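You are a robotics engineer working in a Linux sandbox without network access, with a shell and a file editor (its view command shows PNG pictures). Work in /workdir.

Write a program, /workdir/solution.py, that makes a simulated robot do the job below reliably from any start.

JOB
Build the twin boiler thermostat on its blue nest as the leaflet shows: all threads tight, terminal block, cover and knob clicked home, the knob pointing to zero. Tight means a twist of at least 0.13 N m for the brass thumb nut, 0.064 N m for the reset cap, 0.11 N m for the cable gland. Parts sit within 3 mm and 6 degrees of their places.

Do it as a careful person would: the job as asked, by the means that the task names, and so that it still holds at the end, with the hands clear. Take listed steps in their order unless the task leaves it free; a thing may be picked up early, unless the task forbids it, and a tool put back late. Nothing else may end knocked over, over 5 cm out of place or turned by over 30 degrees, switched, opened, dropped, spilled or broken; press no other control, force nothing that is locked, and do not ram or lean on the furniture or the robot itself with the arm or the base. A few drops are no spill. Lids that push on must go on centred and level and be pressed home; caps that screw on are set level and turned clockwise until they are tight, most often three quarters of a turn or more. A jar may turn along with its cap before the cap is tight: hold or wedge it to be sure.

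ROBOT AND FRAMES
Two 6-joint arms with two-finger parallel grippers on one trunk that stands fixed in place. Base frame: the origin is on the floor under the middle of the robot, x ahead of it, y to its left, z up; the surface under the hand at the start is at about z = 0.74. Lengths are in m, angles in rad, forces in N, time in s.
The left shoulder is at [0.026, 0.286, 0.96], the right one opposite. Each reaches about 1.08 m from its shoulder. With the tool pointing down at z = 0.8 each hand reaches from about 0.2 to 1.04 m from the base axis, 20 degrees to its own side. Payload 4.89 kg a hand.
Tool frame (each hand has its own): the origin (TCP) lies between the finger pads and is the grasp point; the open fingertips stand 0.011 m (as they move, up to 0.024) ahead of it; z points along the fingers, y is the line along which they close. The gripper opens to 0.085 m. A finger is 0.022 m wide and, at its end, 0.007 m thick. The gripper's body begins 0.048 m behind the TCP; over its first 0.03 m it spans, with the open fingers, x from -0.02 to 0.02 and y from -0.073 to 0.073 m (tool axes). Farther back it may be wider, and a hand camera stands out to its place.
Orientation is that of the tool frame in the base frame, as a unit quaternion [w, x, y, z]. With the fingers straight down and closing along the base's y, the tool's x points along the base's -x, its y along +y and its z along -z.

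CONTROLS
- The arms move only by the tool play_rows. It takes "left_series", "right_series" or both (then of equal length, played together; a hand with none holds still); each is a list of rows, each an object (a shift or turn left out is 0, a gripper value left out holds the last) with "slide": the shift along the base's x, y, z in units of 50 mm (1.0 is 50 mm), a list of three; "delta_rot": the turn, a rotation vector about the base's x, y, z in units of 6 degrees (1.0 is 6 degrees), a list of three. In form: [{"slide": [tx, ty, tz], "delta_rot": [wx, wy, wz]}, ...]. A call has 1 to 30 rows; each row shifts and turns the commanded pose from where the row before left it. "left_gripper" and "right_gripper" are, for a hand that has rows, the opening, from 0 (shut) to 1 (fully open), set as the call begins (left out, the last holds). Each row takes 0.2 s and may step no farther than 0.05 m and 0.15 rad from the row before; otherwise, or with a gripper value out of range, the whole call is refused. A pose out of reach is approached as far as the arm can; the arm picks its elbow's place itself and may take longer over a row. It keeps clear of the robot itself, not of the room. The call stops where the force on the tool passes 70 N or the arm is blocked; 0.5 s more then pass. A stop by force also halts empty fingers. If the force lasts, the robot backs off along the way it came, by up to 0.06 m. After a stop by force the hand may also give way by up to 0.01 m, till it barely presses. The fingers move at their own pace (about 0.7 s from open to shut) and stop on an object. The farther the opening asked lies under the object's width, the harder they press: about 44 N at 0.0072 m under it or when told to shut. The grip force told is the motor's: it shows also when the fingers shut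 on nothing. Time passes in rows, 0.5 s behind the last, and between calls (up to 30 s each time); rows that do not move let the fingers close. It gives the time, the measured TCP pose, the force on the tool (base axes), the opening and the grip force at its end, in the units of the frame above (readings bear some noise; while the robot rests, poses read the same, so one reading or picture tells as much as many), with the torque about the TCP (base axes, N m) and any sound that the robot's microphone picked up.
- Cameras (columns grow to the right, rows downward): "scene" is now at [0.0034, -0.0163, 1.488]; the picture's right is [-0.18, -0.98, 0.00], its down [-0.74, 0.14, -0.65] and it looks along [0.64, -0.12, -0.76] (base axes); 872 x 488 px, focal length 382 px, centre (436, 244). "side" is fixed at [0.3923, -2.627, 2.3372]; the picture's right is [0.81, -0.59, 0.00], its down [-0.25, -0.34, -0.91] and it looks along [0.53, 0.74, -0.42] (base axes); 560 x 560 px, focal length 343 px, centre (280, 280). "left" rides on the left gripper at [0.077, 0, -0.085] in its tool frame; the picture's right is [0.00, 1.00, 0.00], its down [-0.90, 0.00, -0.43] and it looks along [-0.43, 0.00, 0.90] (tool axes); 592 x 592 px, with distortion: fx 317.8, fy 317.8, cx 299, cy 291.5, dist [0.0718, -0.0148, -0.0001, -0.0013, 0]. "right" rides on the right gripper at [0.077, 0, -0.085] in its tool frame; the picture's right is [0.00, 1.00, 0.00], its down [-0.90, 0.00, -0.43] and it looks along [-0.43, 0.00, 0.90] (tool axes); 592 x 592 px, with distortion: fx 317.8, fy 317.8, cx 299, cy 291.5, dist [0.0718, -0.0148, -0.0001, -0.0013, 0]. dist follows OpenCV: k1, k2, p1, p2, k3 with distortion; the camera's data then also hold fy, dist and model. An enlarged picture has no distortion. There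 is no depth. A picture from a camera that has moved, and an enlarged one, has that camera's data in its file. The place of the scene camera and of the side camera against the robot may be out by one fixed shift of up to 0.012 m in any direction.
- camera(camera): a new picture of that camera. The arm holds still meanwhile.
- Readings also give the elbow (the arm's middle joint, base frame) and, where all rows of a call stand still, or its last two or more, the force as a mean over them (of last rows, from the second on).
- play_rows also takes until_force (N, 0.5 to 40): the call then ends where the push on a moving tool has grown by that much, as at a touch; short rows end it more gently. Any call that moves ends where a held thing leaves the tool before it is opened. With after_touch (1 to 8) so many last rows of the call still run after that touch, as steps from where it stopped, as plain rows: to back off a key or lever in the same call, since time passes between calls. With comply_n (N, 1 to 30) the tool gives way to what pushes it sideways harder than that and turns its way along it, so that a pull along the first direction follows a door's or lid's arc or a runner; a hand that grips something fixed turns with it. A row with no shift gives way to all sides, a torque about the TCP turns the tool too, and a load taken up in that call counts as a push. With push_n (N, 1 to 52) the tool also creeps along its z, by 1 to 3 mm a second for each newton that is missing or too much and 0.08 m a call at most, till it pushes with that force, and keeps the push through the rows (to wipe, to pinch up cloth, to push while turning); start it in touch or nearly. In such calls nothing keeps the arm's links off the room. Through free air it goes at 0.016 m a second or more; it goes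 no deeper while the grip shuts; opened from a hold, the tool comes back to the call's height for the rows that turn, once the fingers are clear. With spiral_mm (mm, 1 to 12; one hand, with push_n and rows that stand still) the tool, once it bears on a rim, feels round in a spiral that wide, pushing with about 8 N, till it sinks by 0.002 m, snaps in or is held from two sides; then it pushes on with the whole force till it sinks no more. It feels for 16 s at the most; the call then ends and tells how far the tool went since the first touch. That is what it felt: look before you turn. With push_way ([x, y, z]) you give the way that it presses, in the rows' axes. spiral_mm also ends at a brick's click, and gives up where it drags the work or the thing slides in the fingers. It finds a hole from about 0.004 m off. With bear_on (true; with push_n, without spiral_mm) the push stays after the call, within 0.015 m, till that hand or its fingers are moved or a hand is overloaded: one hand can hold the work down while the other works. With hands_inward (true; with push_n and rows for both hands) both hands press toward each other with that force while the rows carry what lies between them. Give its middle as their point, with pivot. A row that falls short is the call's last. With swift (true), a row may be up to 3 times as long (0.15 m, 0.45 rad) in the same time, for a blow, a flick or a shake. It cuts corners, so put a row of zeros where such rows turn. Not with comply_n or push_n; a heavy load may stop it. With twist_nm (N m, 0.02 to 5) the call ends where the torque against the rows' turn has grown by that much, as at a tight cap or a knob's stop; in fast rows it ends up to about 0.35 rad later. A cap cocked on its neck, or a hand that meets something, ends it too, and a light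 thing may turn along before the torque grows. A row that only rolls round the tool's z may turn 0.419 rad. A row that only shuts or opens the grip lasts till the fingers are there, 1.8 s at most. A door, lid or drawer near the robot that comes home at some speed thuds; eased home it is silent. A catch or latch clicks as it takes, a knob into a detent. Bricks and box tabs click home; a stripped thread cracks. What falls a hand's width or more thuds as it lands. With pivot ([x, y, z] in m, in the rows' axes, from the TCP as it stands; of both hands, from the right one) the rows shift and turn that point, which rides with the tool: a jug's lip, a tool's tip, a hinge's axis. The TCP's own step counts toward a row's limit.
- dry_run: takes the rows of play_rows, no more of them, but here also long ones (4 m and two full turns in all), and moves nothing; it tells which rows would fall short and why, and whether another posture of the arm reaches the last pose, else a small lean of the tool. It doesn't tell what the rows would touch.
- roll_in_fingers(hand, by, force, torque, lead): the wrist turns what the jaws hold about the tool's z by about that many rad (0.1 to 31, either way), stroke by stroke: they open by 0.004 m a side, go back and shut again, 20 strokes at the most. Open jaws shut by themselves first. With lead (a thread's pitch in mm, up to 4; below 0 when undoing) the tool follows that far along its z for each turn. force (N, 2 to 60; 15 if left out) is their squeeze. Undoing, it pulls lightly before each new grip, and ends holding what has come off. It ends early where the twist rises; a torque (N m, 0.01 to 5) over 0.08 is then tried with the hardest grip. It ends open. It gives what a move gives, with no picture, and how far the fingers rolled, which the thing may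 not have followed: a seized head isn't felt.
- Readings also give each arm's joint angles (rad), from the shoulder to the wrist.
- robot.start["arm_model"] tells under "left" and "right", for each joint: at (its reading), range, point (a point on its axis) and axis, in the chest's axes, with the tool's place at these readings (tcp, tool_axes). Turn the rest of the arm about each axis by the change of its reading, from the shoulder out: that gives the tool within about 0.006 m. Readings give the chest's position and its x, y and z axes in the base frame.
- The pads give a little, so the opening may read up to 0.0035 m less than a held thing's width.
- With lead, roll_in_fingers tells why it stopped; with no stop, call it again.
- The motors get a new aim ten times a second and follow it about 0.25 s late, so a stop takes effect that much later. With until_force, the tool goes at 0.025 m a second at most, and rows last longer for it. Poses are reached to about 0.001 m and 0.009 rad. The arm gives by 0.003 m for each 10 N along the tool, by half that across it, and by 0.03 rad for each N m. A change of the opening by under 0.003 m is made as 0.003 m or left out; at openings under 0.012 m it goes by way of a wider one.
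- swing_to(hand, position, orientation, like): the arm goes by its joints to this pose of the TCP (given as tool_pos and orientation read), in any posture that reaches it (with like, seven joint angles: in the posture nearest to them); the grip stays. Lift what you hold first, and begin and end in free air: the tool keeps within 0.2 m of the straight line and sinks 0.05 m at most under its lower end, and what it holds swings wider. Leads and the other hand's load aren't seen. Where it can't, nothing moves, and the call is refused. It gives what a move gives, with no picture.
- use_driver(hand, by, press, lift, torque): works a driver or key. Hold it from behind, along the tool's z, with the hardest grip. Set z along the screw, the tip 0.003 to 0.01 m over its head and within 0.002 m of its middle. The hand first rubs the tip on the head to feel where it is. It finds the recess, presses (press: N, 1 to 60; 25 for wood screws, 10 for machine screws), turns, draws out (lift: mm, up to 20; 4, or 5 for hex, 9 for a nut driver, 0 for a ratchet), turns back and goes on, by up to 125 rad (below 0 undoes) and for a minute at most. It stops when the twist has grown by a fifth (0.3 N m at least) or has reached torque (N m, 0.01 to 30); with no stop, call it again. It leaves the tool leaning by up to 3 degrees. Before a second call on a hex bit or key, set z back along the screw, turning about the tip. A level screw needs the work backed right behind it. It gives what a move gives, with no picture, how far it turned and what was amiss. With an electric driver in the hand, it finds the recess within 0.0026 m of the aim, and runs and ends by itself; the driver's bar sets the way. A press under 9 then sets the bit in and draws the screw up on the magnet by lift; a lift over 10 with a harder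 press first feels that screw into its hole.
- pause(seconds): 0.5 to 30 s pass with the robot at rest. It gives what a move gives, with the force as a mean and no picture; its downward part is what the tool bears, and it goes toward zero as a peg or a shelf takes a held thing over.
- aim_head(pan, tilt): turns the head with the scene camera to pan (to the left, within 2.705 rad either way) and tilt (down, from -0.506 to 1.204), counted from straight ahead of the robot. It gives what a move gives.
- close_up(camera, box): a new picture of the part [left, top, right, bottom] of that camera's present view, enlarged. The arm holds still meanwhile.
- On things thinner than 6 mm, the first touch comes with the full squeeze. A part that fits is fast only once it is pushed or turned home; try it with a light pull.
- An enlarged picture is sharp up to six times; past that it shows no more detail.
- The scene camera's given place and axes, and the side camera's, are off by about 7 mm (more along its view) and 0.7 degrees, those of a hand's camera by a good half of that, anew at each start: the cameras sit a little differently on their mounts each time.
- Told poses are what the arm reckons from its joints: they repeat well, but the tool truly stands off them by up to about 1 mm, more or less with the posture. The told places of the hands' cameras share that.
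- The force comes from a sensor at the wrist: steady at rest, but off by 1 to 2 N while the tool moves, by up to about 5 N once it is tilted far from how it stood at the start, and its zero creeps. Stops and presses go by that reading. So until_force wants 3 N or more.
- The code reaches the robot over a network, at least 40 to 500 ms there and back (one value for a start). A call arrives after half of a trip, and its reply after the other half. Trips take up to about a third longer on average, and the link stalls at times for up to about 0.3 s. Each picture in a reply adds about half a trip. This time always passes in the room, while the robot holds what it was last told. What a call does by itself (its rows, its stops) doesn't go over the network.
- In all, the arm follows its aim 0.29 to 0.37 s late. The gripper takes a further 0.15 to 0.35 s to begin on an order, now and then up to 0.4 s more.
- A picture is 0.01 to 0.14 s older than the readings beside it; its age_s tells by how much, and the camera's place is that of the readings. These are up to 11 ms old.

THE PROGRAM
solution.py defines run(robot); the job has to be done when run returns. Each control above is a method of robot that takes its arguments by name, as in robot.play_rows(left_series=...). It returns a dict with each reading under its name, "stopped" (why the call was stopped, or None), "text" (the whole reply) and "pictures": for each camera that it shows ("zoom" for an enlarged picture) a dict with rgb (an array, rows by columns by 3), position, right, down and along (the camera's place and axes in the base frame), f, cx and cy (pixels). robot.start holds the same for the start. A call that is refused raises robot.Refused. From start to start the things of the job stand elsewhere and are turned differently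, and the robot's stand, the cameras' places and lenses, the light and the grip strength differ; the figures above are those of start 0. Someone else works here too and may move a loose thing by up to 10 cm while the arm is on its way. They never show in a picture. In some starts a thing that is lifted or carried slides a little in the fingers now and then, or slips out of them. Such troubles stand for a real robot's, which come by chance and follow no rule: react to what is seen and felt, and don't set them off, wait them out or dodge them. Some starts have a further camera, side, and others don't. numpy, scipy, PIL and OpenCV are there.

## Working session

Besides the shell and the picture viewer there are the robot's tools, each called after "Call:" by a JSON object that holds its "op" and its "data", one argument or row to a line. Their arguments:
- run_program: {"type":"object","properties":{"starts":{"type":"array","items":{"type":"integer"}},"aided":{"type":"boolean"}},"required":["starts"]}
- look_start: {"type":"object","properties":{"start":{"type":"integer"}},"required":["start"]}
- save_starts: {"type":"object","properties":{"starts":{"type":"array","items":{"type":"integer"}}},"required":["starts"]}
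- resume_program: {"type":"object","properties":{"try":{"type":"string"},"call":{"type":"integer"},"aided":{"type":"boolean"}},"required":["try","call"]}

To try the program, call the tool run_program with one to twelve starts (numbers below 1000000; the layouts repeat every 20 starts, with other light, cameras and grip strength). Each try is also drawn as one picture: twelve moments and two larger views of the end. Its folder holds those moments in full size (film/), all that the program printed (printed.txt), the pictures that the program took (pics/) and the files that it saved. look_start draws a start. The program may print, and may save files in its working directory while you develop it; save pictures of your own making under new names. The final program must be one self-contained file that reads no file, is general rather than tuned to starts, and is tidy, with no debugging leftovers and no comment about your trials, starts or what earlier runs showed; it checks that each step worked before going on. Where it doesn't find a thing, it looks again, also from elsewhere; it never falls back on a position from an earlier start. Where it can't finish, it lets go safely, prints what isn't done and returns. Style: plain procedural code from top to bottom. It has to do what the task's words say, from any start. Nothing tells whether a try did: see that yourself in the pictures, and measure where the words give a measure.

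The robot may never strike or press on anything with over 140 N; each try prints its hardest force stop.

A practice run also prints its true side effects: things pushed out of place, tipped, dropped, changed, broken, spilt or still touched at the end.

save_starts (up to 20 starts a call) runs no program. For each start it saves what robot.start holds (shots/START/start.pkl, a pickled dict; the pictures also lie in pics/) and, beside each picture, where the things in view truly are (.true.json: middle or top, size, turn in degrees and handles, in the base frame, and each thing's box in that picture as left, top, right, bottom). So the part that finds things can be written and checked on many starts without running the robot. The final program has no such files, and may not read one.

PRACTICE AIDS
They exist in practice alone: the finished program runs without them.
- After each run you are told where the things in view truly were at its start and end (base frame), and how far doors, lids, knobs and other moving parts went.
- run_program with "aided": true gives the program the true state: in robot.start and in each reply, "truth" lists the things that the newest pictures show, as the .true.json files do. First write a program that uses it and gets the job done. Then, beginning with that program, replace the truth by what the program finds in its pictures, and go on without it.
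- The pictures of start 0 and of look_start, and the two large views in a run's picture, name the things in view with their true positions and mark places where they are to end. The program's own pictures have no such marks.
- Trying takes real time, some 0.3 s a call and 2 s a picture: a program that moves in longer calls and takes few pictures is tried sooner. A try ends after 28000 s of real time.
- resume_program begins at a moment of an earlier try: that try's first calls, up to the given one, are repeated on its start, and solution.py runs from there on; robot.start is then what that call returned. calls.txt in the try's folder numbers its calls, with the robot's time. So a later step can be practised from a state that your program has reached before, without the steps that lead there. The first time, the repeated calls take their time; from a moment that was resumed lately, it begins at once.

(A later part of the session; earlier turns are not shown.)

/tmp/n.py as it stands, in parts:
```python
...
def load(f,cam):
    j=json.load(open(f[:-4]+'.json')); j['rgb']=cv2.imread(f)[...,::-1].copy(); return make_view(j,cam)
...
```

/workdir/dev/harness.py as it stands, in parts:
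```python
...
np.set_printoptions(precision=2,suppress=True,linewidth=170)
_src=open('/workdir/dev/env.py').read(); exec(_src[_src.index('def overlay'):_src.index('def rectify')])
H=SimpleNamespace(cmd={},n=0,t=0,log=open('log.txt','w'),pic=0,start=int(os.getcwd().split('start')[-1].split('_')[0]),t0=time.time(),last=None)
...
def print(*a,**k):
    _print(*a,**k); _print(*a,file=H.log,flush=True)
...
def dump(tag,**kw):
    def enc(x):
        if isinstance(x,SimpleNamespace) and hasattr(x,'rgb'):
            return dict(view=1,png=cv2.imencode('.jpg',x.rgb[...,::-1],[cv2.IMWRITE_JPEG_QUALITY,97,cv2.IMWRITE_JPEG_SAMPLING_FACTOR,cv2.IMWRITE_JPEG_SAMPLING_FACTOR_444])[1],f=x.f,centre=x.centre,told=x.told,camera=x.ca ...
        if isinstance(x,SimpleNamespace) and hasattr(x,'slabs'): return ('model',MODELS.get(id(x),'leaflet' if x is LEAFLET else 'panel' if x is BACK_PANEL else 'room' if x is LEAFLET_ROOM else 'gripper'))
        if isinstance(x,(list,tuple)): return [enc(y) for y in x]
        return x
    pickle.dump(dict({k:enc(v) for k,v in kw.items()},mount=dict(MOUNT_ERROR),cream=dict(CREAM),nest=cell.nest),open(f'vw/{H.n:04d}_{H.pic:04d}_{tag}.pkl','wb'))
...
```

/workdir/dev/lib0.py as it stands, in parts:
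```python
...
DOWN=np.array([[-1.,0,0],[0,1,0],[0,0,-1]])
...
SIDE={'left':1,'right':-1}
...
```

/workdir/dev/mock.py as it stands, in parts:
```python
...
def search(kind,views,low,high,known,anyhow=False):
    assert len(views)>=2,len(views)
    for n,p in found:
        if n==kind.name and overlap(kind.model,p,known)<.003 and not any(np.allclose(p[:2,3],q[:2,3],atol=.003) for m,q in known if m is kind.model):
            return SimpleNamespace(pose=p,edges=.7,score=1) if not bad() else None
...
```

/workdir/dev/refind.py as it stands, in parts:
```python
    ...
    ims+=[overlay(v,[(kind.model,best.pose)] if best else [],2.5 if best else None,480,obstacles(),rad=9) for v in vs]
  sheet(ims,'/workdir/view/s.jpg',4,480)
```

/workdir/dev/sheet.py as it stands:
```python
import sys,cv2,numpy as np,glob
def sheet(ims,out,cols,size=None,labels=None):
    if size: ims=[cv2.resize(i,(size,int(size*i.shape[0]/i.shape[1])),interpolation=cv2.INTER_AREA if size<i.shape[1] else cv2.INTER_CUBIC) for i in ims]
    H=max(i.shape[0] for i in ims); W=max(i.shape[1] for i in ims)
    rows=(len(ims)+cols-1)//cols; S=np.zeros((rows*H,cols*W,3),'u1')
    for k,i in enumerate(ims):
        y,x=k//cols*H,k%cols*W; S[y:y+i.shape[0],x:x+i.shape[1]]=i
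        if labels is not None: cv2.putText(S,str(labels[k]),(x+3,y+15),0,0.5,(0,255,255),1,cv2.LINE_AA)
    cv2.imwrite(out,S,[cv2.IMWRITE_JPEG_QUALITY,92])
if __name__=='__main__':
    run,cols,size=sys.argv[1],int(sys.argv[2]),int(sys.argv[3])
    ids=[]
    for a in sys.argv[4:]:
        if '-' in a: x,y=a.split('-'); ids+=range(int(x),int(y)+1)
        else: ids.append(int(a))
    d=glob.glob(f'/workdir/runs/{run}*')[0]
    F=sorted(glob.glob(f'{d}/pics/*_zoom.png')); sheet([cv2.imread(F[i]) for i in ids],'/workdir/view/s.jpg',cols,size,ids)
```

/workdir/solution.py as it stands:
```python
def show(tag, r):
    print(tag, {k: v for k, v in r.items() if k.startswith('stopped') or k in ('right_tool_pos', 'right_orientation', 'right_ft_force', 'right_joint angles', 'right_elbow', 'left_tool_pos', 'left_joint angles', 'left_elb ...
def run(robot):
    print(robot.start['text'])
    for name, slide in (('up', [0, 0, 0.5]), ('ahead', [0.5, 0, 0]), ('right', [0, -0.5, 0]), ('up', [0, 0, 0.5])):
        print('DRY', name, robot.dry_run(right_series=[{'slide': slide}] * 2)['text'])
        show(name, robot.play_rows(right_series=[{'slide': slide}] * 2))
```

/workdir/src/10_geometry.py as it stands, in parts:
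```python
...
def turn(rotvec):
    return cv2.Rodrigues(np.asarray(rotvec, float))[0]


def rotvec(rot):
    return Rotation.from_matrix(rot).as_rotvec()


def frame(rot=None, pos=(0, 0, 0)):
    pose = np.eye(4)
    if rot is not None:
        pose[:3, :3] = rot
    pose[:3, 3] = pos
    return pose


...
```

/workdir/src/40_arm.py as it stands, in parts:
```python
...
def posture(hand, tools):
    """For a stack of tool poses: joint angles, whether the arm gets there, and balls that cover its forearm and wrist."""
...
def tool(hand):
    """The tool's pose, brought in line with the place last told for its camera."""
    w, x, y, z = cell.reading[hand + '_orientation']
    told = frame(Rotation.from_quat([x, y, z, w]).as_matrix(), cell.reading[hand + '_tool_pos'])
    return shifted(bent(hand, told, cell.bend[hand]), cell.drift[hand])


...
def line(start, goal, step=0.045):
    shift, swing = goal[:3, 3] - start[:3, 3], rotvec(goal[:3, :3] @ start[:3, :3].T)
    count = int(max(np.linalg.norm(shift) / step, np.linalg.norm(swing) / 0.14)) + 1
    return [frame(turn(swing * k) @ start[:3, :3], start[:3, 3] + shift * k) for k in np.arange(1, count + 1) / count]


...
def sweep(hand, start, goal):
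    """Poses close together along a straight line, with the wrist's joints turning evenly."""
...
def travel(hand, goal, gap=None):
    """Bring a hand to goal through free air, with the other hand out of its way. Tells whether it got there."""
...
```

```bash
cd /workdir; cat src/60_plan.py
```

```text
# ---------------------------------------------------------------- choosing grasps and places to put things down

FIELD_LOW, FIELD_STEP, FIELD_SIZE = np.array([-76.0, 0.0, -170.0]), np.array([1.0, 0.5, 1.0]), np.array([194, 184, 208])
ROOMY = 10.0


def padded_boxes(gap, closed):
    """The gripper's boxes, with a safety margin around all but the fingers."""
    boxes = gripper_boxes(gap, closed)
    boxes[2:] += [-2, 2, -2, 2, -2, 2]
    return boxes


@lru_cache(maxsize=3)
def gripper_field(gap, closed):
    """Distances, in tenths of a millimetre, from all that the gripper sweeps as it comes in along its z and closes."""
    grid = [low + step * np.arange(size) for low, step, size in zip(FIELD_LOW, FIELD_STEP, FIELD_SIZE)]
    field = np.full(FIELD_SIZE, 10 * ROOMY, np.int8)
    for x0, x1, y0, y1, _, z1 in padded_boxes(gap, closed):
        x, y, z = (np.clip(10 * np.maximum(low - values, values - high), -50, 10 * ROOMY).astype(np.int8)
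                   for values, low, high in zip(grid, (x0, y0, -1000), (x1, y1, z1)))
        np.minimum(field, np.maximum(np.maximum(x[:, None, None], y[:, None]), z), out=field)
    return field


def room_for_gripper(tools, gap, closed, points):
    """For each tool pose, how far (mm) the gripper stays from these points on its way in."""
    field, room = gripper_field(gap, closed), np.full(len(tools), ROOMY)
    if not len(points):
        return room
    scale, points = (1 / (MM * FIELD_STEP)), np.column_stack([points, np.ones(len(points))]).T.astype(np.float32)
    for first in range(0, len(tools), 20):
        local = (np.linalg.inv(tools[first:first + 20])[:, :3] * scale[:, None]).astype(np.float32) @ points
        np.abs(local[:, 1], out=local[:, 1])
        x, y, z = (np.clip(local[:, i] + np.float32(0.5 - FIELD_LOW[i] / FIELD_STEP[i]), 0, FIELD_SIZE[i] - 1).astype(np.int32)
                   for i in range(3))
        room[first:first + 20] = field.take((x * FIELD_SIZE[1] + y) * FIELD_SIZE[2] + z).min(axis=1) / 10
    return room


def room_over_table(tools, gap, closed):
    """For each tool pose, how far (mm) the gripper stays above the bench."""
    boxes, up = padded_boxes(gap, closed), tools[:, 2, None, :3]
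    lowest = np.minimum(up[..., 0] * boxes[:, 0], up[..., 0] * boxes[:, 1]) - np.abs(up[..., 1]) * boxes[:, 3] + up[..., 2] * boxes[:, 5]
    return (tools[:, 2, 3] - cell.table) / MM + lowest.min(axis=1)


def points_near(things, place, reach):
    """Surface points of these things within reach of a place, thinned out with the distance."""
    points = np.concatenate([np.zeros((0, 3))] + [apply(pose, model.cloud) for model, pose in things])
    distance = np.linalg.norm(points - place, axis=1)
    points, size = points[distance < reach], np.where(distance < 0.06, 1.5 * MM, 5 * MM)[distance < reach]
    points, size = points[np.argsort(-points[:, 2])], size[np.argsort(-points[:, 2])]
    cells = (points / size[:, None] + 2000).astype(np.int64) @ [1, 2 ** 14, 2 ** 28]
    return points[np.unique(cells, return_index=True)[1]]


def pinch_grasps(kind, spot):
    """Tool poses that take a part by one of its pinches, in the part's frame: (pose, cost, lean away from the part's z)."""
    found = []
    for tilt, roll, aim in product(np.radians([-7, 7, *range(-180, 180, 15)]), (0,) if kind.round else (0, np.pi), spot.aims):
        rot = turn([0, tilt, 0]) @ DOWN @ turn([0, 0, roll])
        middle = np.array([aim, 0, spot.patch[:, 2].mean()])
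        local = (spot.patch - middle) @ rot
        square = abs(np.sin(2 * tilt)) < 0.01
        depths = (3.5, 4.5, 5.5, 6.5, 8, 10, 13, 17, 22, 28) if square else (3.7, 4.5, 6.5, 9, 13, 18, 26)
        for side in (0,) if square or spot.width > 50 else (0, -6, 6):
            under = local[np.abs(local[:, 0] - side) < 10.1]
            for depth in (12, 20) if spot.width > 50 else depths:
                tip = under[:, 2].min() + depth
                pressed = under[under[:, 2] < tip - 0.4]
                if tip < under[:, 2].max() + 8:
                    pose = spot.place @ frame(rot, (middle + rot @ [side, 0, tip - fingertip(spot.width)]) * MM)
                    lever = np.linalg.norm(apply(spot.place, (middle + rot @ pressed.mean(axis=0)) * MM)[:2]) / MM
                    hold = 8 / min(depth, 20) + 5 / np.clip(np.linalg.norm(np.ptp(pressed, axis=0)), 1, 20)
                    lean = np.pi if spot.makeshift else angle(pose[:3, 2], -UP)
                    found.append((pose, hold + lever / 25 + abs(side) / 15 + 4 * spot.makeshift, lean))
    return found


def grasps_of(kind):
    """All grasps of a kind of part in which the gripper touches it with the pads alone."""
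    if kind.grasps is None:
        rows = []
        for spot in kind.pinches:
            grasps = pinch_grasps(kind, spot)
            room = room_for_gripper(np.array([g[0] for g in grasps]), spot.width + 6, spot.width + 3, kind.model.cloud)
            rows += [(*grasp, spot.width) for grasp, free in zip(grasps, room) if free >= 0.9]
        kind.grasps = SimpleNamespace(**dict(zip(('poses', 'costs', 'leans', 'widths'), map(np.array, zip(*rows)))))
    return kind.grasps


def levelled(kind, pose):
    """The same pose, with a round part rolled so that its y lies level, or along the nest's if it stands upright."""
    if not kind.round:
        return pose
    axis = pose[:3, 2]
    y = unit(np.cross(UP, axis)) if abs(axis[2]) < 0.99 else unit(np.cross(axis, cell.nest[:3, 0]))
    return frame(np.column_stack([np.cross(y, axis), y, axis]), pose[:3, 3])


def stop_at(pose, base=None, seat=False, drop=0.0, fall=np.eye(4), slack=0.0, play=6.0):
    """A place for a part. base: the fixture that it is to go into or onto there. drop, fall: how far it may sink, and how it
    tips over, when let go. slack: for the place where it lies now, how deep it may seem to reach into its neighbours.
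    play: by how much (mm) the fingers open wider than the part there."""
    return SimpleNamespace(pose=pose, base=base, seat=seat, drop=drop, fall=fall, slack=slack, play=play, costs=None)


def base_things(name):
    """A fixture and the parts that are built onto it."""
    built = [(part.kind.model, part.pose) for part in cell.parts if part.seated and name == 'nest']
    return [cell.fixtures[name], *built] if name else []


def on_nest(part, height=0.0):
    """Whether a loose part lies on the nest or close up to it, reaching higher than height."""
    points = apply(inverse(cell.nest) @ part.pose, part.kind.model.cloud)
    return np.any((np.abs(points[:, 0]) < 0.112) & (np.abs(points[:, 1]) < 0.046) & (points[:, 2] > height))


def base_of(part):
    """The name of the fixture that a loose part sits in or on, or None."""
    for name, place in part.kind.holders:
        if apart(part.kind, part.pose, cell.fixtures[name][1] @ place) < 8 * MM:
            return name
    return 'nest' if on_nest(part, ON_NEST[2, 3]) else None


def tools_at(kind, grasps, stop):
    """The tool's poses at a stop, for each grasp and each turn of the part."""
    return (levelled(kind, stop.pose) @ kind.turns)[None] @ grasps.poses[:, None]


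def rate_stop(kind, grasps, stop, things, maps):
    """Note at a stop, for each hand, grasp and turn of the part, what it costs to be there."""
    poses = tools_at(kind, grasps, stop)
    stop.costs = np.full((2, *poses.shape[:2]), np.inf, np.float32)
    points = points_near(things, apply(stop.pose, kind.model.middle), 0.19 + kind.model.radius)
    most_lean = np.pi if not stop.seat else 0.01 if kind.name in THREADS or kind.name in CLICKS else 0.27
    lift = frame(np.zeros((3, 3)), max(0.09, (kind.model.high[2] + 0.05) * bool(stop.base)) * UP) - frame(np.zeros((3, 3)))
    for width in np.unique(grasps.widths):
        wanted = (grasps.widths == width) & (grasps.leans <= most_lean)
        i, j = np.nonzero(wanted[:, None] & (poses[..., 2, 2] < -0.45))
        room = room_over_table(poses[i, j], width + stop.play, width + 3)
        i, j, room = i[room > 1], j[room > 1], room[room > 1]
        tools, costs = poses[i, j], []
        for hand in SIDE:
            joints, able, balls = posture(hand, tools)
            able &= posture(hand, tools + lift)[1] & posture(hand, tools @ at(z=-85))[1]
            able &= np.all(balls[..., 2] > maps[1][grid_index(balls)] + ARM_RADIUS + 0.01, axis=1)
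            strain = 0.06 * joints[:, 5] ** 2 + 0.3 / np.maximum(joints[:, 2], 0.1) + 2 * np.maximum(joints[:, 2] - 2.3, 0)
            costs.append(np.where(able, strain + 3 * (1 + tools[:, 2, 2]) + 0.1 * (hand != cell.working), np.inf))
        sight = tools[:, None, :3] @ np.linspace([0.008, 0, 0.005, 1], [0.055, 0, -0.065, 1], 8)[:, :, None]
        blind = np.any(sight[..., 2, 0] < maps[0][grid_index(sight[..., 0])], axis=1) & (stop.slack > 0)
        tried = np.isfinite(costs).any(axis=0)
        room[tried] = np.minimum(room[tried], room_for_gripper(tools[tried], width + stop.play, width + 3, points))
        stop.costs[:, i, j] = np.array(costs) + 3 * blind + np.where(room >= stop.play / 5 - 0.2, 1.5 / np.clip(room, 0.3, 7), np.inf)
    stop.costs += 8 * stop.seat * grasps.leans[:, None] + (0.5 + 4 * angle(stop.fall[:3, 2], UP) + stop.drop / MM) * (not stop.base)


def part_passes(model, pose, way, things, margin, length=0.12):
    """Whether a part can go from this pose along way without coming nearer to these things than margin.
    A margin below zero counts from how deep it seems to reach into them already."""
    points = points_near(things, apply(pose, model.middle) + length / 2 * way, model.radius + length / 2 + 0.01)
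    moved = np.concatenate([points - way * k for k in np.arange(0.003, length, 0.006)])
    if margin < 0:
        margin = min(margin, clearance(model, apply(inverse(pose), points), MM).min(initial=0) + margin / 2)
    return clearance(model, apply(inverse(pose), moved), max(margin, 0) + MM).min(initial=1) > margin


def way_out(kind, stop, tool_pose, width, others):
    """A direction in which the gripper can take the part away from a stop (or, turned about, bring it there), or None."""
    back, points = -tool_pose[:3, 2], points_near(others, tool_pose[:3, 3], 0.25)
    flat = unit(back * [1, 1, 0])
    around = [thing for thing in others if not any(thing[1] is pose for _, pose in base_things(stop.base))]
    for way in [UP] + ([back, unit(flat + 0.3 * UP)] if stop.slack and back[2] < 0.98 else []):
        swept = np.array([shifted(tool_pose, way * k) for k in np.arange(0.004, 0.12, 0.006)])
        if room_for_gripper(swept, width + stop.play, width + 3, points).min() > stop.play / 6 - 0.5 \
                and part_passes(kind.model, stop.pose, way, around, -stop.slack if stop.slack else 1.5 * MM):
            return way
    return None


def free_spots(things, count=7):
    """Places on the bench that lie far from everything, in the order of their room."""
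    x, y = np.meshgrid(np.arange(-0.46, 0.461, 0.01), np.arange(-0.13, 0.221, 0.01))
    places = apply(cell.nest, np.column_stack([x.ravel(), y.ravel(), 0 * x.ravel()]))
    heights = skylines(things, 0)[0]
    room = cv2.distanceTransform(np.uint8(heights < cell.table + MM), cv2.DIST_L2, 5)[grid_index(places)] * GRID
    room, spots = np.minimum(room, y.ravel() - BENCH_FRONT) - 0.05 * np.abs(x.ravel()), []
    for _ in range(count):
        spots.append(places[room.argmax()])
        room[np.linalg.norm(places - spots[-1], axis=1) < 0.13] = -1
    return spots


def on_bench(model, rot, spot):
    """The pose of a model that is turned by rot and touches the bench with its middle over spot."""
    return frame(rot, spot - (rot @ model.middle) * [1, 1, 0] - (model.corners @ rot[2]).min() * UP)


def bench_stops(kind, things, spots, side, up=None, drop=0.0):
    """Stops at these spots at which a part lies with this side up, or from which it tips onto that side if up is given."""
    stops, up = [], side if up is None else up
    for spot in spots:
        points = points_near(things, spot, kind.model.radius + 0.03)
        for yaw in [0] if kind.round and abs(up[2]) == 1 else np.arange(0, 2 * np.pi, np.pi / 4):
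            rot = cell.nest[:3, :3] @ turn(UP * yaw) @ aligning(side, UP)
            rest, pose = on_bench(kind.model, rot, spot), on_bench(kind.model, rot @ aligning(up, side), spot)
            pivot = kind.model.corners[(kind.model.corners @ up).argmin()]
            pose = shifted(pose, (apply(rest, pivot) - apply(pose, pivot)) * [1, 1, 0])
            if not len(points) or clearance(kind.model, apply(inverse(rest), points), 0.012).min() > 0.01:
                stops.append(stop_at(shifted(pose, drop * UP), drop=drop, fall=rest @ inverse(pose)))
    return stops


def holder_stops(kind, things):
    """Stops at the kind's empty holders."""
    stops = [stop_at(shifted(cell.fixtures[name][1] @ place, 2.5 * MM * UP), name, drop=2.5 * MM) for name, place in kind.holders]
    return [stop for stop in stops if overlap(kind.model, stop.pose, [t for t in things if t is not cell.fixtures[stop.base]]) < 0.5 * MM]


def upward(kind, direction):
    """A direction in a part's frame, turned about a round part's z to lie toward its x."""
    return np.array([np.hypot(*direction[:2]), 0, direction[2]]) if kind.round else direction


def nearest_side(kind, pose):
    """Of the directions that can point up when a part lies on the bench, the one that is nearest to up in this pose."""
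    return upward(kind, kind.sides[(kind.sides @ pose[2, :3]).argmax()])


def sides_for(kind, pose):
    """The sides that a part can be put down on: its stands, and the side that it lies nearest to."""
    nearest = nearest_side(kind, pose)
    return [*kind.stands, *[nearest] * int((kind.stands @ nearest).max() < 0.97)]


def resting_stops(kind, pose, things, spots):
    """Stops at the kind's empty holders and at these spots of the bench."""
    return holder_stops(kind, things) + [stop for side in sides_for(kind, pose) for stop in bench_stops(kind, things, spots, side)]


def tipping_stops(kind, pose, things, spots, side):
    """Stops from which a part, leaning toward how it lies now, tips onto this side when let go."""
    axis = np.cross(side, upward(kind, pose[2, :3]) + np.array([1e-3, 0, 0]))
    ups = np.array([turn(unit(axis) * tilt) @ side for tilt in np.arange(0, np.pi / 2, 0.02)])
    heights = ((kind.model.skin.mean(axis=0) - kind.model.corners) @ ups.T).max(axis=0)
    brink = np.argmax(np.append(np.diff(heights[3:]), -1) < 0) + 3
    return [stop for share, drop in ((0, 0), (0.4, 0), (0.75, 0), (0.75, 3 * MM))
            for stop in bench_stops(kind, things, spots[:3], side, ups[int(share * brink)], drop)]


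def cheapest_chain(kind, stops, goals):
    """The cheapest chain of moves from the first stop to one of the goals: [(from, to, hand, grasp)], and its cost."""
    best = np.array([stop.costs.min(axis=2) for stop in stops], np.float32).reshape(len(stops), -1)
    costs = np.tile(grasps_of(kind).costs, 2).astype(np.float32) + 4
    totals, chains, open_ones = np.where(np.arange(len(stops)) == 0, 0, np.inf), {0: []}, np.ones(len(stops), bool)
    while np.isfinite(totals[open_ones]).any():
        here = np.where(open_ones, totals, np.inf).argmin()
        if any(stops[here] is goal for goal in goals):
            return chains[here], totals[here]
        open_ones[here] = False
        moves = best + (best[here] + costs)
        for there in np.flatnonzero(totals[here] + moves.min(axis=1) < totals):
            totals[there] = totals[here] + moves[there].min()
            chains[there] = chains[here] + [(stops[here], stops[there], *divmod(moves[there].argmin(), len(costs) // 2))]
    return None, np.inf


def checked_move(kind, chain, things, maps):
    """The first move of a chain if every move's ways in and out are free; what is not free is struck off."""
    moves, grasps = [], grasps_of(kind)
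    for source, target, hand, grasp in chain:
        ends, width = [], grasps.widths[grasp]
        for stop in (source, target):
            tools = tools_at(kind, grasps, stop)
            pose = tools[grasp, stop.costs[hand, grasp].argmin()]
            way = way_out(kind, stop, pose, width, things)
            if way is None or clear_pose(list(SIDE)[hand], pose, -pose[:3, 2] if stop is source else UP, width + 6, 0.06, maps) is None:
                alike = (tools[..., :3, 2] @ pose[:3, 2] > 0.995) & (tools[..., :3, 0] @ pose[:3, 0] > 0.96)
                stop.costs[slice(None) if way is None else hand, alike] = np.inf
                return None
            ends.append((pose, way))
        (take, way), (leave, _) = ends
        moves.append(SimpleNamespace(hand=list(SIDE)[hand], width=width, gap=width + source.play, take=take, way=way,
                                     wanted=leave @ inverse(take) @ source.pose, target=target))
    return moves[0]


def plan_move(part, choices, things):
    """The next move that takes a part toward one of its goals, by way of other stops where need be; or None.
    choices gives lists of goals, the best first."""
    kind, grasps, maps, flight = part.kind, grasps_of(part.kind), skylines(things, 0.005), flight_maps()
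    source, between = stop_at(part.pose, base_of(part), slack=1.2 * MM * (1 + part.stuck), play=3.0 if part.stuck else 6.0), []
    rate_stop(kind, grasps, source, things, maps)
    for hand, pose in part.shunned:
        alike = np.abs(np.einsum('gtij,ij->gtj', tools_at(kind, grasps, source)[..., :3, :3], pose[:3, :3])).min(axis=2) > 0.93
        source.costs += 4 * alike * np.where(np.array(list(SIDE)) == hand, 1, 0.5)[:, None, None]
    for goals in choices if np.isfinite(source.costs).any() else ():
        for direct in (True, False) if goals else ():
            between = between or ([] if direct else resting_stops(kind, part.pose, things, free_spots(things)))
            stops = [source, *goals, *between]
            for stop in stops:
                if stop.costs is None:
                    rate_stop(kind, grasps, stop, things, maps)
            for _ in range(60):
                chain, cost = cheapest_chain(kind, stops, goals)
                if chain is None or direct and cost > 16:
                    break
                move = checked_move(kind, chain, things, flight)
                if move:
                    return move
    return None


def ways_to_seat(part, seat, things):
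    """Goals for a part: its seat; failing that, to be tipped onto a side that is nearer to upright or to lie free."""
    yield [stop_at(seat, 'nest', True)]
    for side in sorted(sides_for(part.kind, part.pose), key=lambda up: -up[2]):
        turned = angle(side, upward(part.kind, part.pose[2, :3]))
        if turned > 0.15 or on_nest(part):
            yield tipping_stops(part.kind, part.pose, things, free_spots(things), side)


def ways_aside(part, place, things):
    """Goals for a part that is in the way: a holder; failing that, the bench away from place."""
    spots = [spot for spot in free_spots(things) if np.linalg.norm((spot - place)[:2]) > 0.14]
    yield [stop for stop in holder_stops(part.kind, things) if np.linalg.norm((stop.pose[:3, 3] - place)[:2]) > 0.14]
    for side in sides_for(part.kind, part.pose):
        yield bench_stops(part.kind, things, spots, side)
        yield tipping_stops(part.kind, part.pose, things, spots, side)


def pushing_tools(part):
    """Poses of the shut fingers, at a few heights, in which they would stand inside a part."""
    own = apply(part.pose, part.kind.model.cloud[::3])
    tools = np.array([frame(turn(UP * heading) @ turn([0, tilt, 0]) @ turn([lean, 0, 0]) @ DOWN, own.mean(axis=0))
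                      for heading in np.arange(0, 2 * np.pi, np.pi / 8)
                      for tilt, lean in np.radians([(0, 0), (-20, 0), (20, 0), (-40, 0), (40, 0), (-55, 0), (55, 0), (0, 20), (0, -20)])])
    tools[:, :2, 3] -= fingertip(0) * MM * tools[:, :2, 2]
    tools[:, 2, 3] -= room_over_table(tools, 0, 0) * MM
    heights = np.maximum(np.quantile(own[:, 2], [0.15, 0.45, 0.75]) - cell.table, 2 * MM)
    tools = np.concatenate([tools + (frame(pos=height * UP) - np.eye(4)) for height in np.unique(heights)])
    return tools[room_for_gripper(tools, 0, 0, own) < -1.5], own


def plan_push(part, things):
    """A stroke of the shut fingers that pushes a part out of a place where it can't be gripped; or None."""
    (tools, own), model, maps, plans = pushing_tools(part), part.kind.model, skylines(things, 0.005), []
    points = points_near(things, own.mean(axis=0), 0.3)
    tall = cKDTree(np.concatenate([points[points[:, 2] > own[:, 2].mean()], [own[0] + UP]]))
    for heading in np.arange(0, 2 * np.pi, np.pi / 8):
        way = turn(UP * heading)[:, 0]
        starts, step = tools.copy(), frame(pos=0.002 * way) - np.eye(4)
        for _ in range(int(model.radius / 0.002) + 30):
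            starts[room_for_gripper(starts, 0, 0, own) < 1] -= step
        for count in range(0, 25, 3):
            starts = starts[room_for_gripper(starts + count * step, 0, 0, points) >= 0.5]
            shift = 0.002 * count * way
            if not len(starts) or count and not part_passes(model, part.pose, way, things, -1.2 * MM, 0.002 * count + MM):
                break
            for hand in SIDE if count > 3 else ():
                _, able, balls = posture(hand, starts)
                able &= posture(hand, starts + count * step)[1] & posture(hand, (starts + count * step) @ at(z=-100))[1]
                able &= np.all(balls[..., 2] > maps[1][grid_index(balls)] + ARM_RADIUS + 0.02, axis=1)
                gain = min(tall.query(own.mean(axis=0) + shift)[0], 0.08) / 0.02 + (shift @ part.pushed) / 0.05 ** 2 + count / 50
                plans += [(gain - start[2, 2] - 20 * start[2, 3], hand, start, shift) for start in starts[able]]
    flight = flight_maps()
    for _, hand, start, shift in sorted(plans, key=lambda plan: -plan[0])[:300]:
        entry = clear_pose(hand, start, -start[:3, 2], 0, 0.03, flight)
        if entry is not None:
            return SimpleNamespace(hand=hand, entry=entry, start=start, shift=shift)
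    return None


def plan_for_held(part, things):
    """A move that puts the held part down, as it now sits between the fingers, in a holder or on the bench; or None."""
    grasps = SimpleNamespace(poses=inverse(part.in_hand)[None], widths=np.array([part.width]), leans=np.zeros(1))
    stops = resting_stops(part.kind, tool(part.hand) @ part.in_hand, things, free_spots(things))
    maps, hand = skylines(things, 0.005), list(SIDE).index(part.hand)
    for stop in stops:
        rate_stop(part.kind, grasps, stop, things, maps)
    stop = min(stops, key=lambda other: other.costs[hand].min(), default=None)
    if stop is None or np.isinf(stop.costs[hand].min()):
        return None
    return SimpleNamespace(wanted=tools_at(part.kind, grasps, stop)[0, stop.costs[hand, 0].argmin()] @ part.in_hand, target=stop)
```

```bash
cd /workdir; cat src/*.py > solution.py; cat >> solution.py <<'E'

def run(robot):
    import pickle
    cell.robot, cell.reading = robot, dict(robot.start)
    rng, out = np.random.default_rng(1), []
    for hand in ('right', 'left'):
        cell.working = 'left' if hand == 'right' else 'right'
        print(travel(hand, frame(DOWN, (0.6, 0.2 * SIDE[hand], 1.05))))
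        n = 0
        while n < (700 if hand == 'right' else 200):
            tilt, heading, roll = np.arccos(rng.uniform(0.45, 1)), rng.uniform(-np.pi, np.pi), rng.uniform(-np.pi, np.pi)
            rot = turn(UP * heading) @ turn([0, -tilt, 0]) @ DOWN @ turn([0, 0, roll])
            pose = frame(rot, (rng.uniform(0.25, 0.9), rng.uniform(-0.7, 0.7), rng.uniform(0.75, 1.12)))
            joints, able, balls = posture(hand, pose[None])
            if not able[0] or balls[0, :, 0].min() > 0.33 and rng.random() > 0.03 or balls[0, :, 2].min() < 0.8:
                continue
            poses = sweep(hand, tool(hand), pose)
            poses = poses[np.linspace(0, len(poses) - 1, 13).astype(int)]
            rows = [{'slide': ((b[:3, 3] - a[:3, 3]) / 0.05).tolist(), 'delta_rot': (np.degrees(rotvec(b[:3, :3] @ a[:3, :3].T)) / 6).tolist()} for a, b in zip(poses, poses[1:])]
            try:
                text = robot.dry_run(**{hand + '_series': rows})['text']
            except robot.Refused as e:
                text = 'REFUSED ' + str(e)
            out.append((hand, poses, text))
            n += 1
        pickle.dump(out, open('/workdir/keep/dry.pkl', 'wb'))
E
```

```text
(no output)
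```

Call:
{"op": "resume_program", "data": {
  "try": "019_start66",
  "call": 1
}}

```text
start 66: the program ran to its end; ended at 226 s after 904 calls; force stops 0; side effects: none; picture: runs/022_start66/film.png
truly, at the start (base frame, m): thermostat chassis middle [0.746, 0.439, 0.775], turned -137.0 degrees; bulb sensor middle [0.48, 0.313, 0.756], turned -18.0 degrees; ceramic switch deck middle [0.492, 0.504, 0.755], turned 47.0 degrees; push pin middle [0.647, 0.166, 0.75], turned -15.0 degrees; copper contact blade middle [0.612, 0.346, 0.744], turned 178.0 degrees; return spring middle [0.606, -0.092, 0.747], turned -85.0 degrees; bulb sensor middle [0.612, 0.223, 0.751], turned -141.0 degrees; ceramic switch deck middle [0.493, 0.158, 0.755], turned -125.0 degrees; push pin middle [0.614, 0.291, 0.75], turned -153.0 degrees; copper contact blade middle [0.672, 0.271, 0.744], turned 96.0 degrees; return spring middle [0.58, -0.389, 0.747], turned -121.0 degrees; spindle bridge middle [0.494, -0.051, 0.758], turned -51.0 degrees; dial bezel middle [0.513, -0.179, 0.744], turned 173.0 degrees; terminal block middle [0.86, -0.248, 0.748], turned -65.0 degrees; brass thumb nut middle [0.731, -0.23, 0.745], turned -57.0 degrees; brass thumb nut middle [0.689, -0.181, 0.745], turned -39.0 degrees
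truly, at the end (base frame, m): thermostat chassis middle [0.746, 0.439, 0.775], turned -137.0 degrees; bulb sensor middle [0.48, 0.313, 0.756], turned -18.0 degrees; ceramic switch deck middle [0.492, 0.504, 0.755], turned 47.0 degrees; push pin middle [0.647, 0.166, 0.75], turned -15.0 degrees; copper contact blade middle [0.612, 0.346, 0.744], turned 178.0 degrees; bulb sensor middle [0.612, 0.223, 0.751], turned -141.0 degrees; ceramic switch deck middle [0.493, 0.158, 0.755], turned -125.0 degrees; push pin middle [0.614, 0.291, 0.75], turned -153.0 degrees; copper contact blade middle [0.672, 0.271, 0.744], turned 96.0 degrees; return spring middle [0.58, -0.389, 0.747], turned -121.0 degrees; spindle bridge middle [0.494, -0.051, 0.758], turned -51.0 degrees; dial bezel middle [0.513, -0.179, 0.744], turned 173.0 degrees; terminal block middle [0.86, -0.248, 0.748], turned -65.0 degrees; brass thumb nut middle [0.731, -0.23, 0.745], turned -57.0 degrees; brass thumb nut middle [0.689, -0.181, 0.745], turned -39.0 degrees; thermostat cover middle [0.738, -0.023, 0.769], turned 81.0 degrees
True
True
```

```bash
cd /workdir; export OMP_NUM_THREADS=1 OPENBLAS_NUM_THREADS=1; cat > /tmp/dry.py <<'E'
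exec(open('/workdir/dev/env.py').read())
import re, collections
D=pickle.load(open('/workdir/keep/dry.pkl','rb'))
import matplotlib
E
cat > /tmp/dry.py <<'E'
exec(open('/workdir/dev/env.py').read())
import re, collections
D=pickle.load(open('/workdir/keep/dry.pkl','rb'))
C=collections.Counter(); rec=[]
for hand,poses,text in D:
    m=re.search(r'fall short: row ([\d, ]+) \(row \d+: ([^;)]*)',text)
    rows=[int(x) for x in m.group(1).replace(',',' ').split()] if m else []
    why=m.group(2) if m else text[:30]
    C[hand,why,12 in rows]+=1
    j,able,balls=posture(hand,poses)
    first=rows[0] if rows else 13
    for k in range(1,min(first,12)+1):
        if able[k]: rec.append((hand,k==first,why if k==first else '',balls[k]*[1,-SIDE[hand],1],j[k],poses[k]))
for k,v in sorted(C.items()): print(k,v)
print([t for h,p,t in D if 'short' in t][:3])
pickle.dump(rec,open('/tmp/rec.pkl','wb'))
img=np.full((700,1500,3),255,'u1')
for bad in (False,True):
  for hand,b,why,balls,j,pose in rec:
    if b!=bad: continue
    p=balls[balls[:7,0].argmin()]
    col=(200,200,200) if not b else (0,0,255) if 'other arm' in why else (255,0,0) if 'trunk' in why or 'body' in why else (0,160,0)
    cv2.circle(img,(int(750-p[1]*900),int(600-p[0]*900)),3 if b else 2,col,-1)
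for x in np.arange(0,0.61,0.1): cv2.line(img,(0,int(600-x*900)),(1500,int(600-x*900)),(0,0,0),1); cv2.putText(img,f'{x:.1f}',(5,int(597-x*900)),0,.5,(0,0,0))
for y in np.arange(-.8,0.81,0.1): cv2.putText(img,f'{y:.1f}',(int(735-y*900),690),0,.5,(0,0,0))
cv2.imwrite('/workdir/view/s.jpg',img)
E
python3 /tmp/dry.py
```

```text
('left', 'every row is in reach', False) 185
('left', 'the arm would meet the other arm', True) 14
('left', "the arm would meet the robot's body", True) 1
('right', 'every row is in reach', False) 644
('right', 'the arm would meet the other arm', True) 46
('right', "the arm would meet the robot's body", True) 10
['right hand would fall short: row 10, 11, 12 (row 10: the arm would meet the other arm; short by 0.022 m and 0.035 rad; no clear posture reaches the last pose from here)', 'right hand would fall short: row 11, 12 (row 11: the arm would meet the other arm; short by 0.023 m and 0.087 rad; no clear posture reaches the last pose from here; it does with the tool turned by [0.035, 0.506, 0.087] rad about the base axes)', 'right hand would fall short: row 10, 11, 12 (row 10: the arm would meet the other arm; short by 0.037 m and 0.07 rad; no clear posture reaches the last pose from here)']
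```

View /workdir/view/s.jpg

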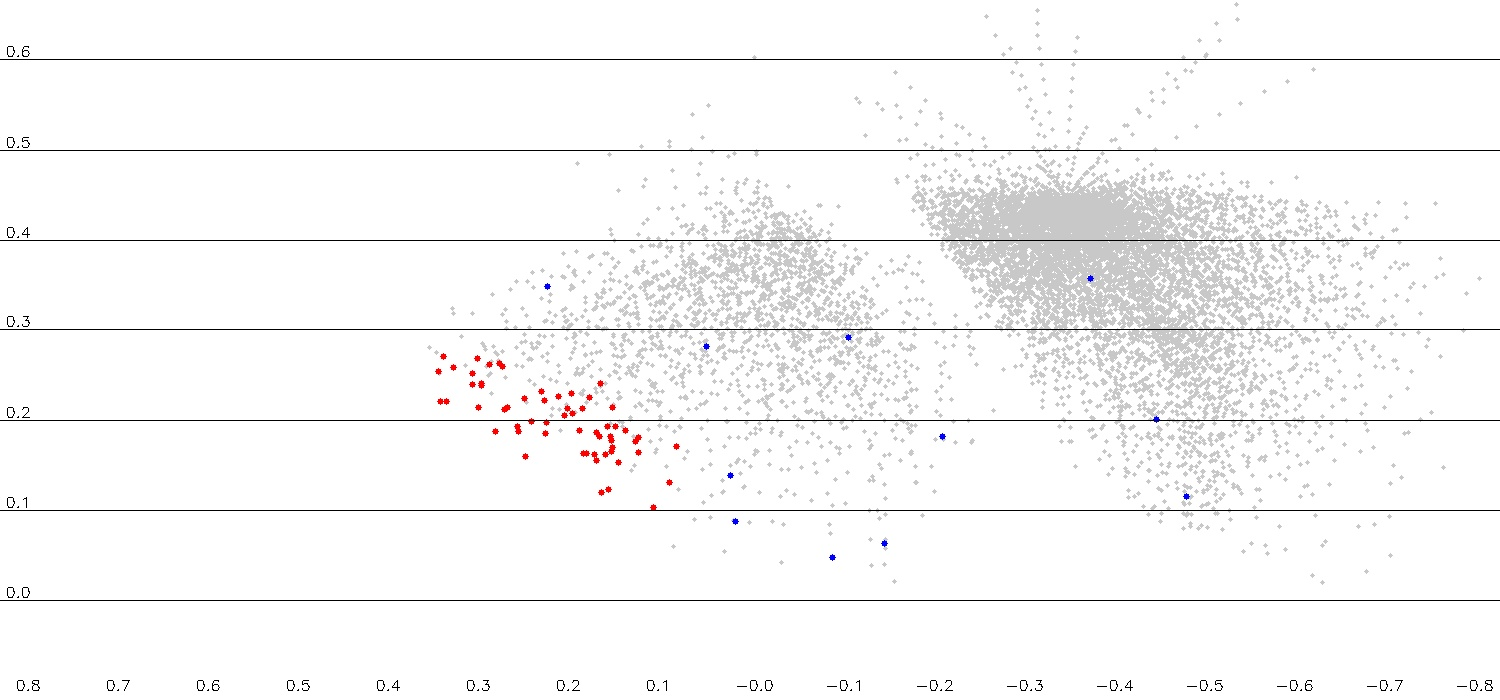

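```bash
cd /workdir; export OMP_NUM_THREADS=1 OPENBLAS_NUM_THREADS=1; cat > /tmp/dry2.py <<'E'
import pickle, numpy as np
np.set_printoptions(precision=2,suppress=True,linewidth=200)
rec=pickle.load(open('/tmp/rec.pkl','rb'))
for hand,b,why,balls,j,pose in rec:
    if b and 'body' in why: print(hand,j,pose[:3,3],balls[balls[:,0].argmin()])
B=np.array([r[3] for r in rec]); bad=np.array(['other' in r[2] for r in rec]); ok=np.array([not r[1] for r in rec])
J=np.array([r[4] for r in rec]); sg=np.array([1 if r[0]=='right' else -1 for r in rec])
best=[]
for cx in np.arange(0.0,0.2,0.02):
  for cy in np.arange(0.24,0.44,0.02):
    d=np.hypot(B[...,0]-cx,B[...,1]-cy).min(axis=1); r=d[bad].max()
    best.append(((d[ok]<r+0.01).sum(),cx,cy,r))
print(np.array(sorted(best)[:6]))
d=np.hypot(B[...,0]-0.06,B[...,1]-0.42).min(axis=1); print(np.sort(d[bad])[-8:],(d[ok]<0.36).sum())
body=np.array(['body' in r[2] for r in rec])
for lo in (0.8,0.9,1.0,1.1): 
  for s in (1,-1): m=(J[:,4]*sg*s>lo); print('lean',s,lo,m.sum(),(m&body).sum())
for lo in (0.8,0.9,1.0,1.1,1.2): 
  for s in (1,-1): m=(J[:,3]*s>lo); print('pitch',s,lo,m.sum(),(m&body).sum())
E
python3 /tmp/dry2.py
```

```text
right [ 1.19 -0.    2.27 -0.14 -1.05 -2.07] [ 0.28 -0.06  1.03] [ 0.05 -0.09  1.13]
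right [ 1.09  0.58  2.04  0.75 -0.81  1.96] [ 0.28 -0.09  0.79] [0.14 0.02 0.98]
right [ 1.2   0.6   2.08  0.23 -0.69  2.4 ] [0.25 0.01 0.76] [0.09 0.02 0.96]
right [ 0.44  0.02  2.62 -0.09 -1.04 -2.61] [ 0.37 -0.36  0.93] [ 0.13 -0.38  1.25]
right [-0.95 -0.41  2.6   0.68  0.29  1.68] [ 0.27 -0.37  0.88] [ 0.04 -0.38  1.26]
right [ 0.96  0.82  0.96 -0.27 -0.99  1.18] [0.59 0.22 1.07] [ 0.32 -0.04  1.22]
right [ 0.58  0.74  2.2   0.23 -1.07  1.2 ] [ 0.47 -0.25  0.75] [ 0.29 -0.11  0.89]
right [ 1.04  0.49  2.56  0.1  -0.9   2.58] [ 0.27 -0.17  0.78] [ 0.06 -0.15  0.94]
right [ 0.87  0.43  1.74 -0.48 -1.01  1.04] [0.53 0.03 1.06] [ 0.25 -0.18  1.26]
right [-0.27 -0.26  2.46 -0.23 -1.07 -1.76] [ 0.36 -0.58  1.05] [ 0.08 -0.42  1.28]
left [-0.12  0.27  2.23  0.18  0.99  2.38] [0.49 0.44 0.91] [ 0.26 -0.39  1.25]
[[109.     0.16   0.28   0.13]
 [109.     0.18   0.28   0.11]
 [110.     0.14   0.32   0.16]
 [110.     0.16   0.3    0.14]
 [112.     0.14   0.28   0.14]
 [114.     0.12   0.32   0.18]]
[0.25 0.25 0.26 0.26 0.26 0.26 0.28 0.29] 305
lean 1 0.8 95 0
lean -1 0.8 149 9
lean 1 0.9 38 0
lean -1 0.9 65 7
lean 1 1.0 9 0
lean -1 1.0 16 5
lean 1 1.1 0 0
lean -1 1.1 0 0
pitch 1 0.8 161 0
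pitch -1 0.8 129 0
pitch 1 0.9 70 0
pitch -1 0.9 57 0
pitch 1 1.0 22 0
pitch -1 1.0 18 0
pitch 1 1.1 0 0
pitch -1 1.1 0 0
pitch 1 1.2 0 0
pitch -1 1.2 0 0
```

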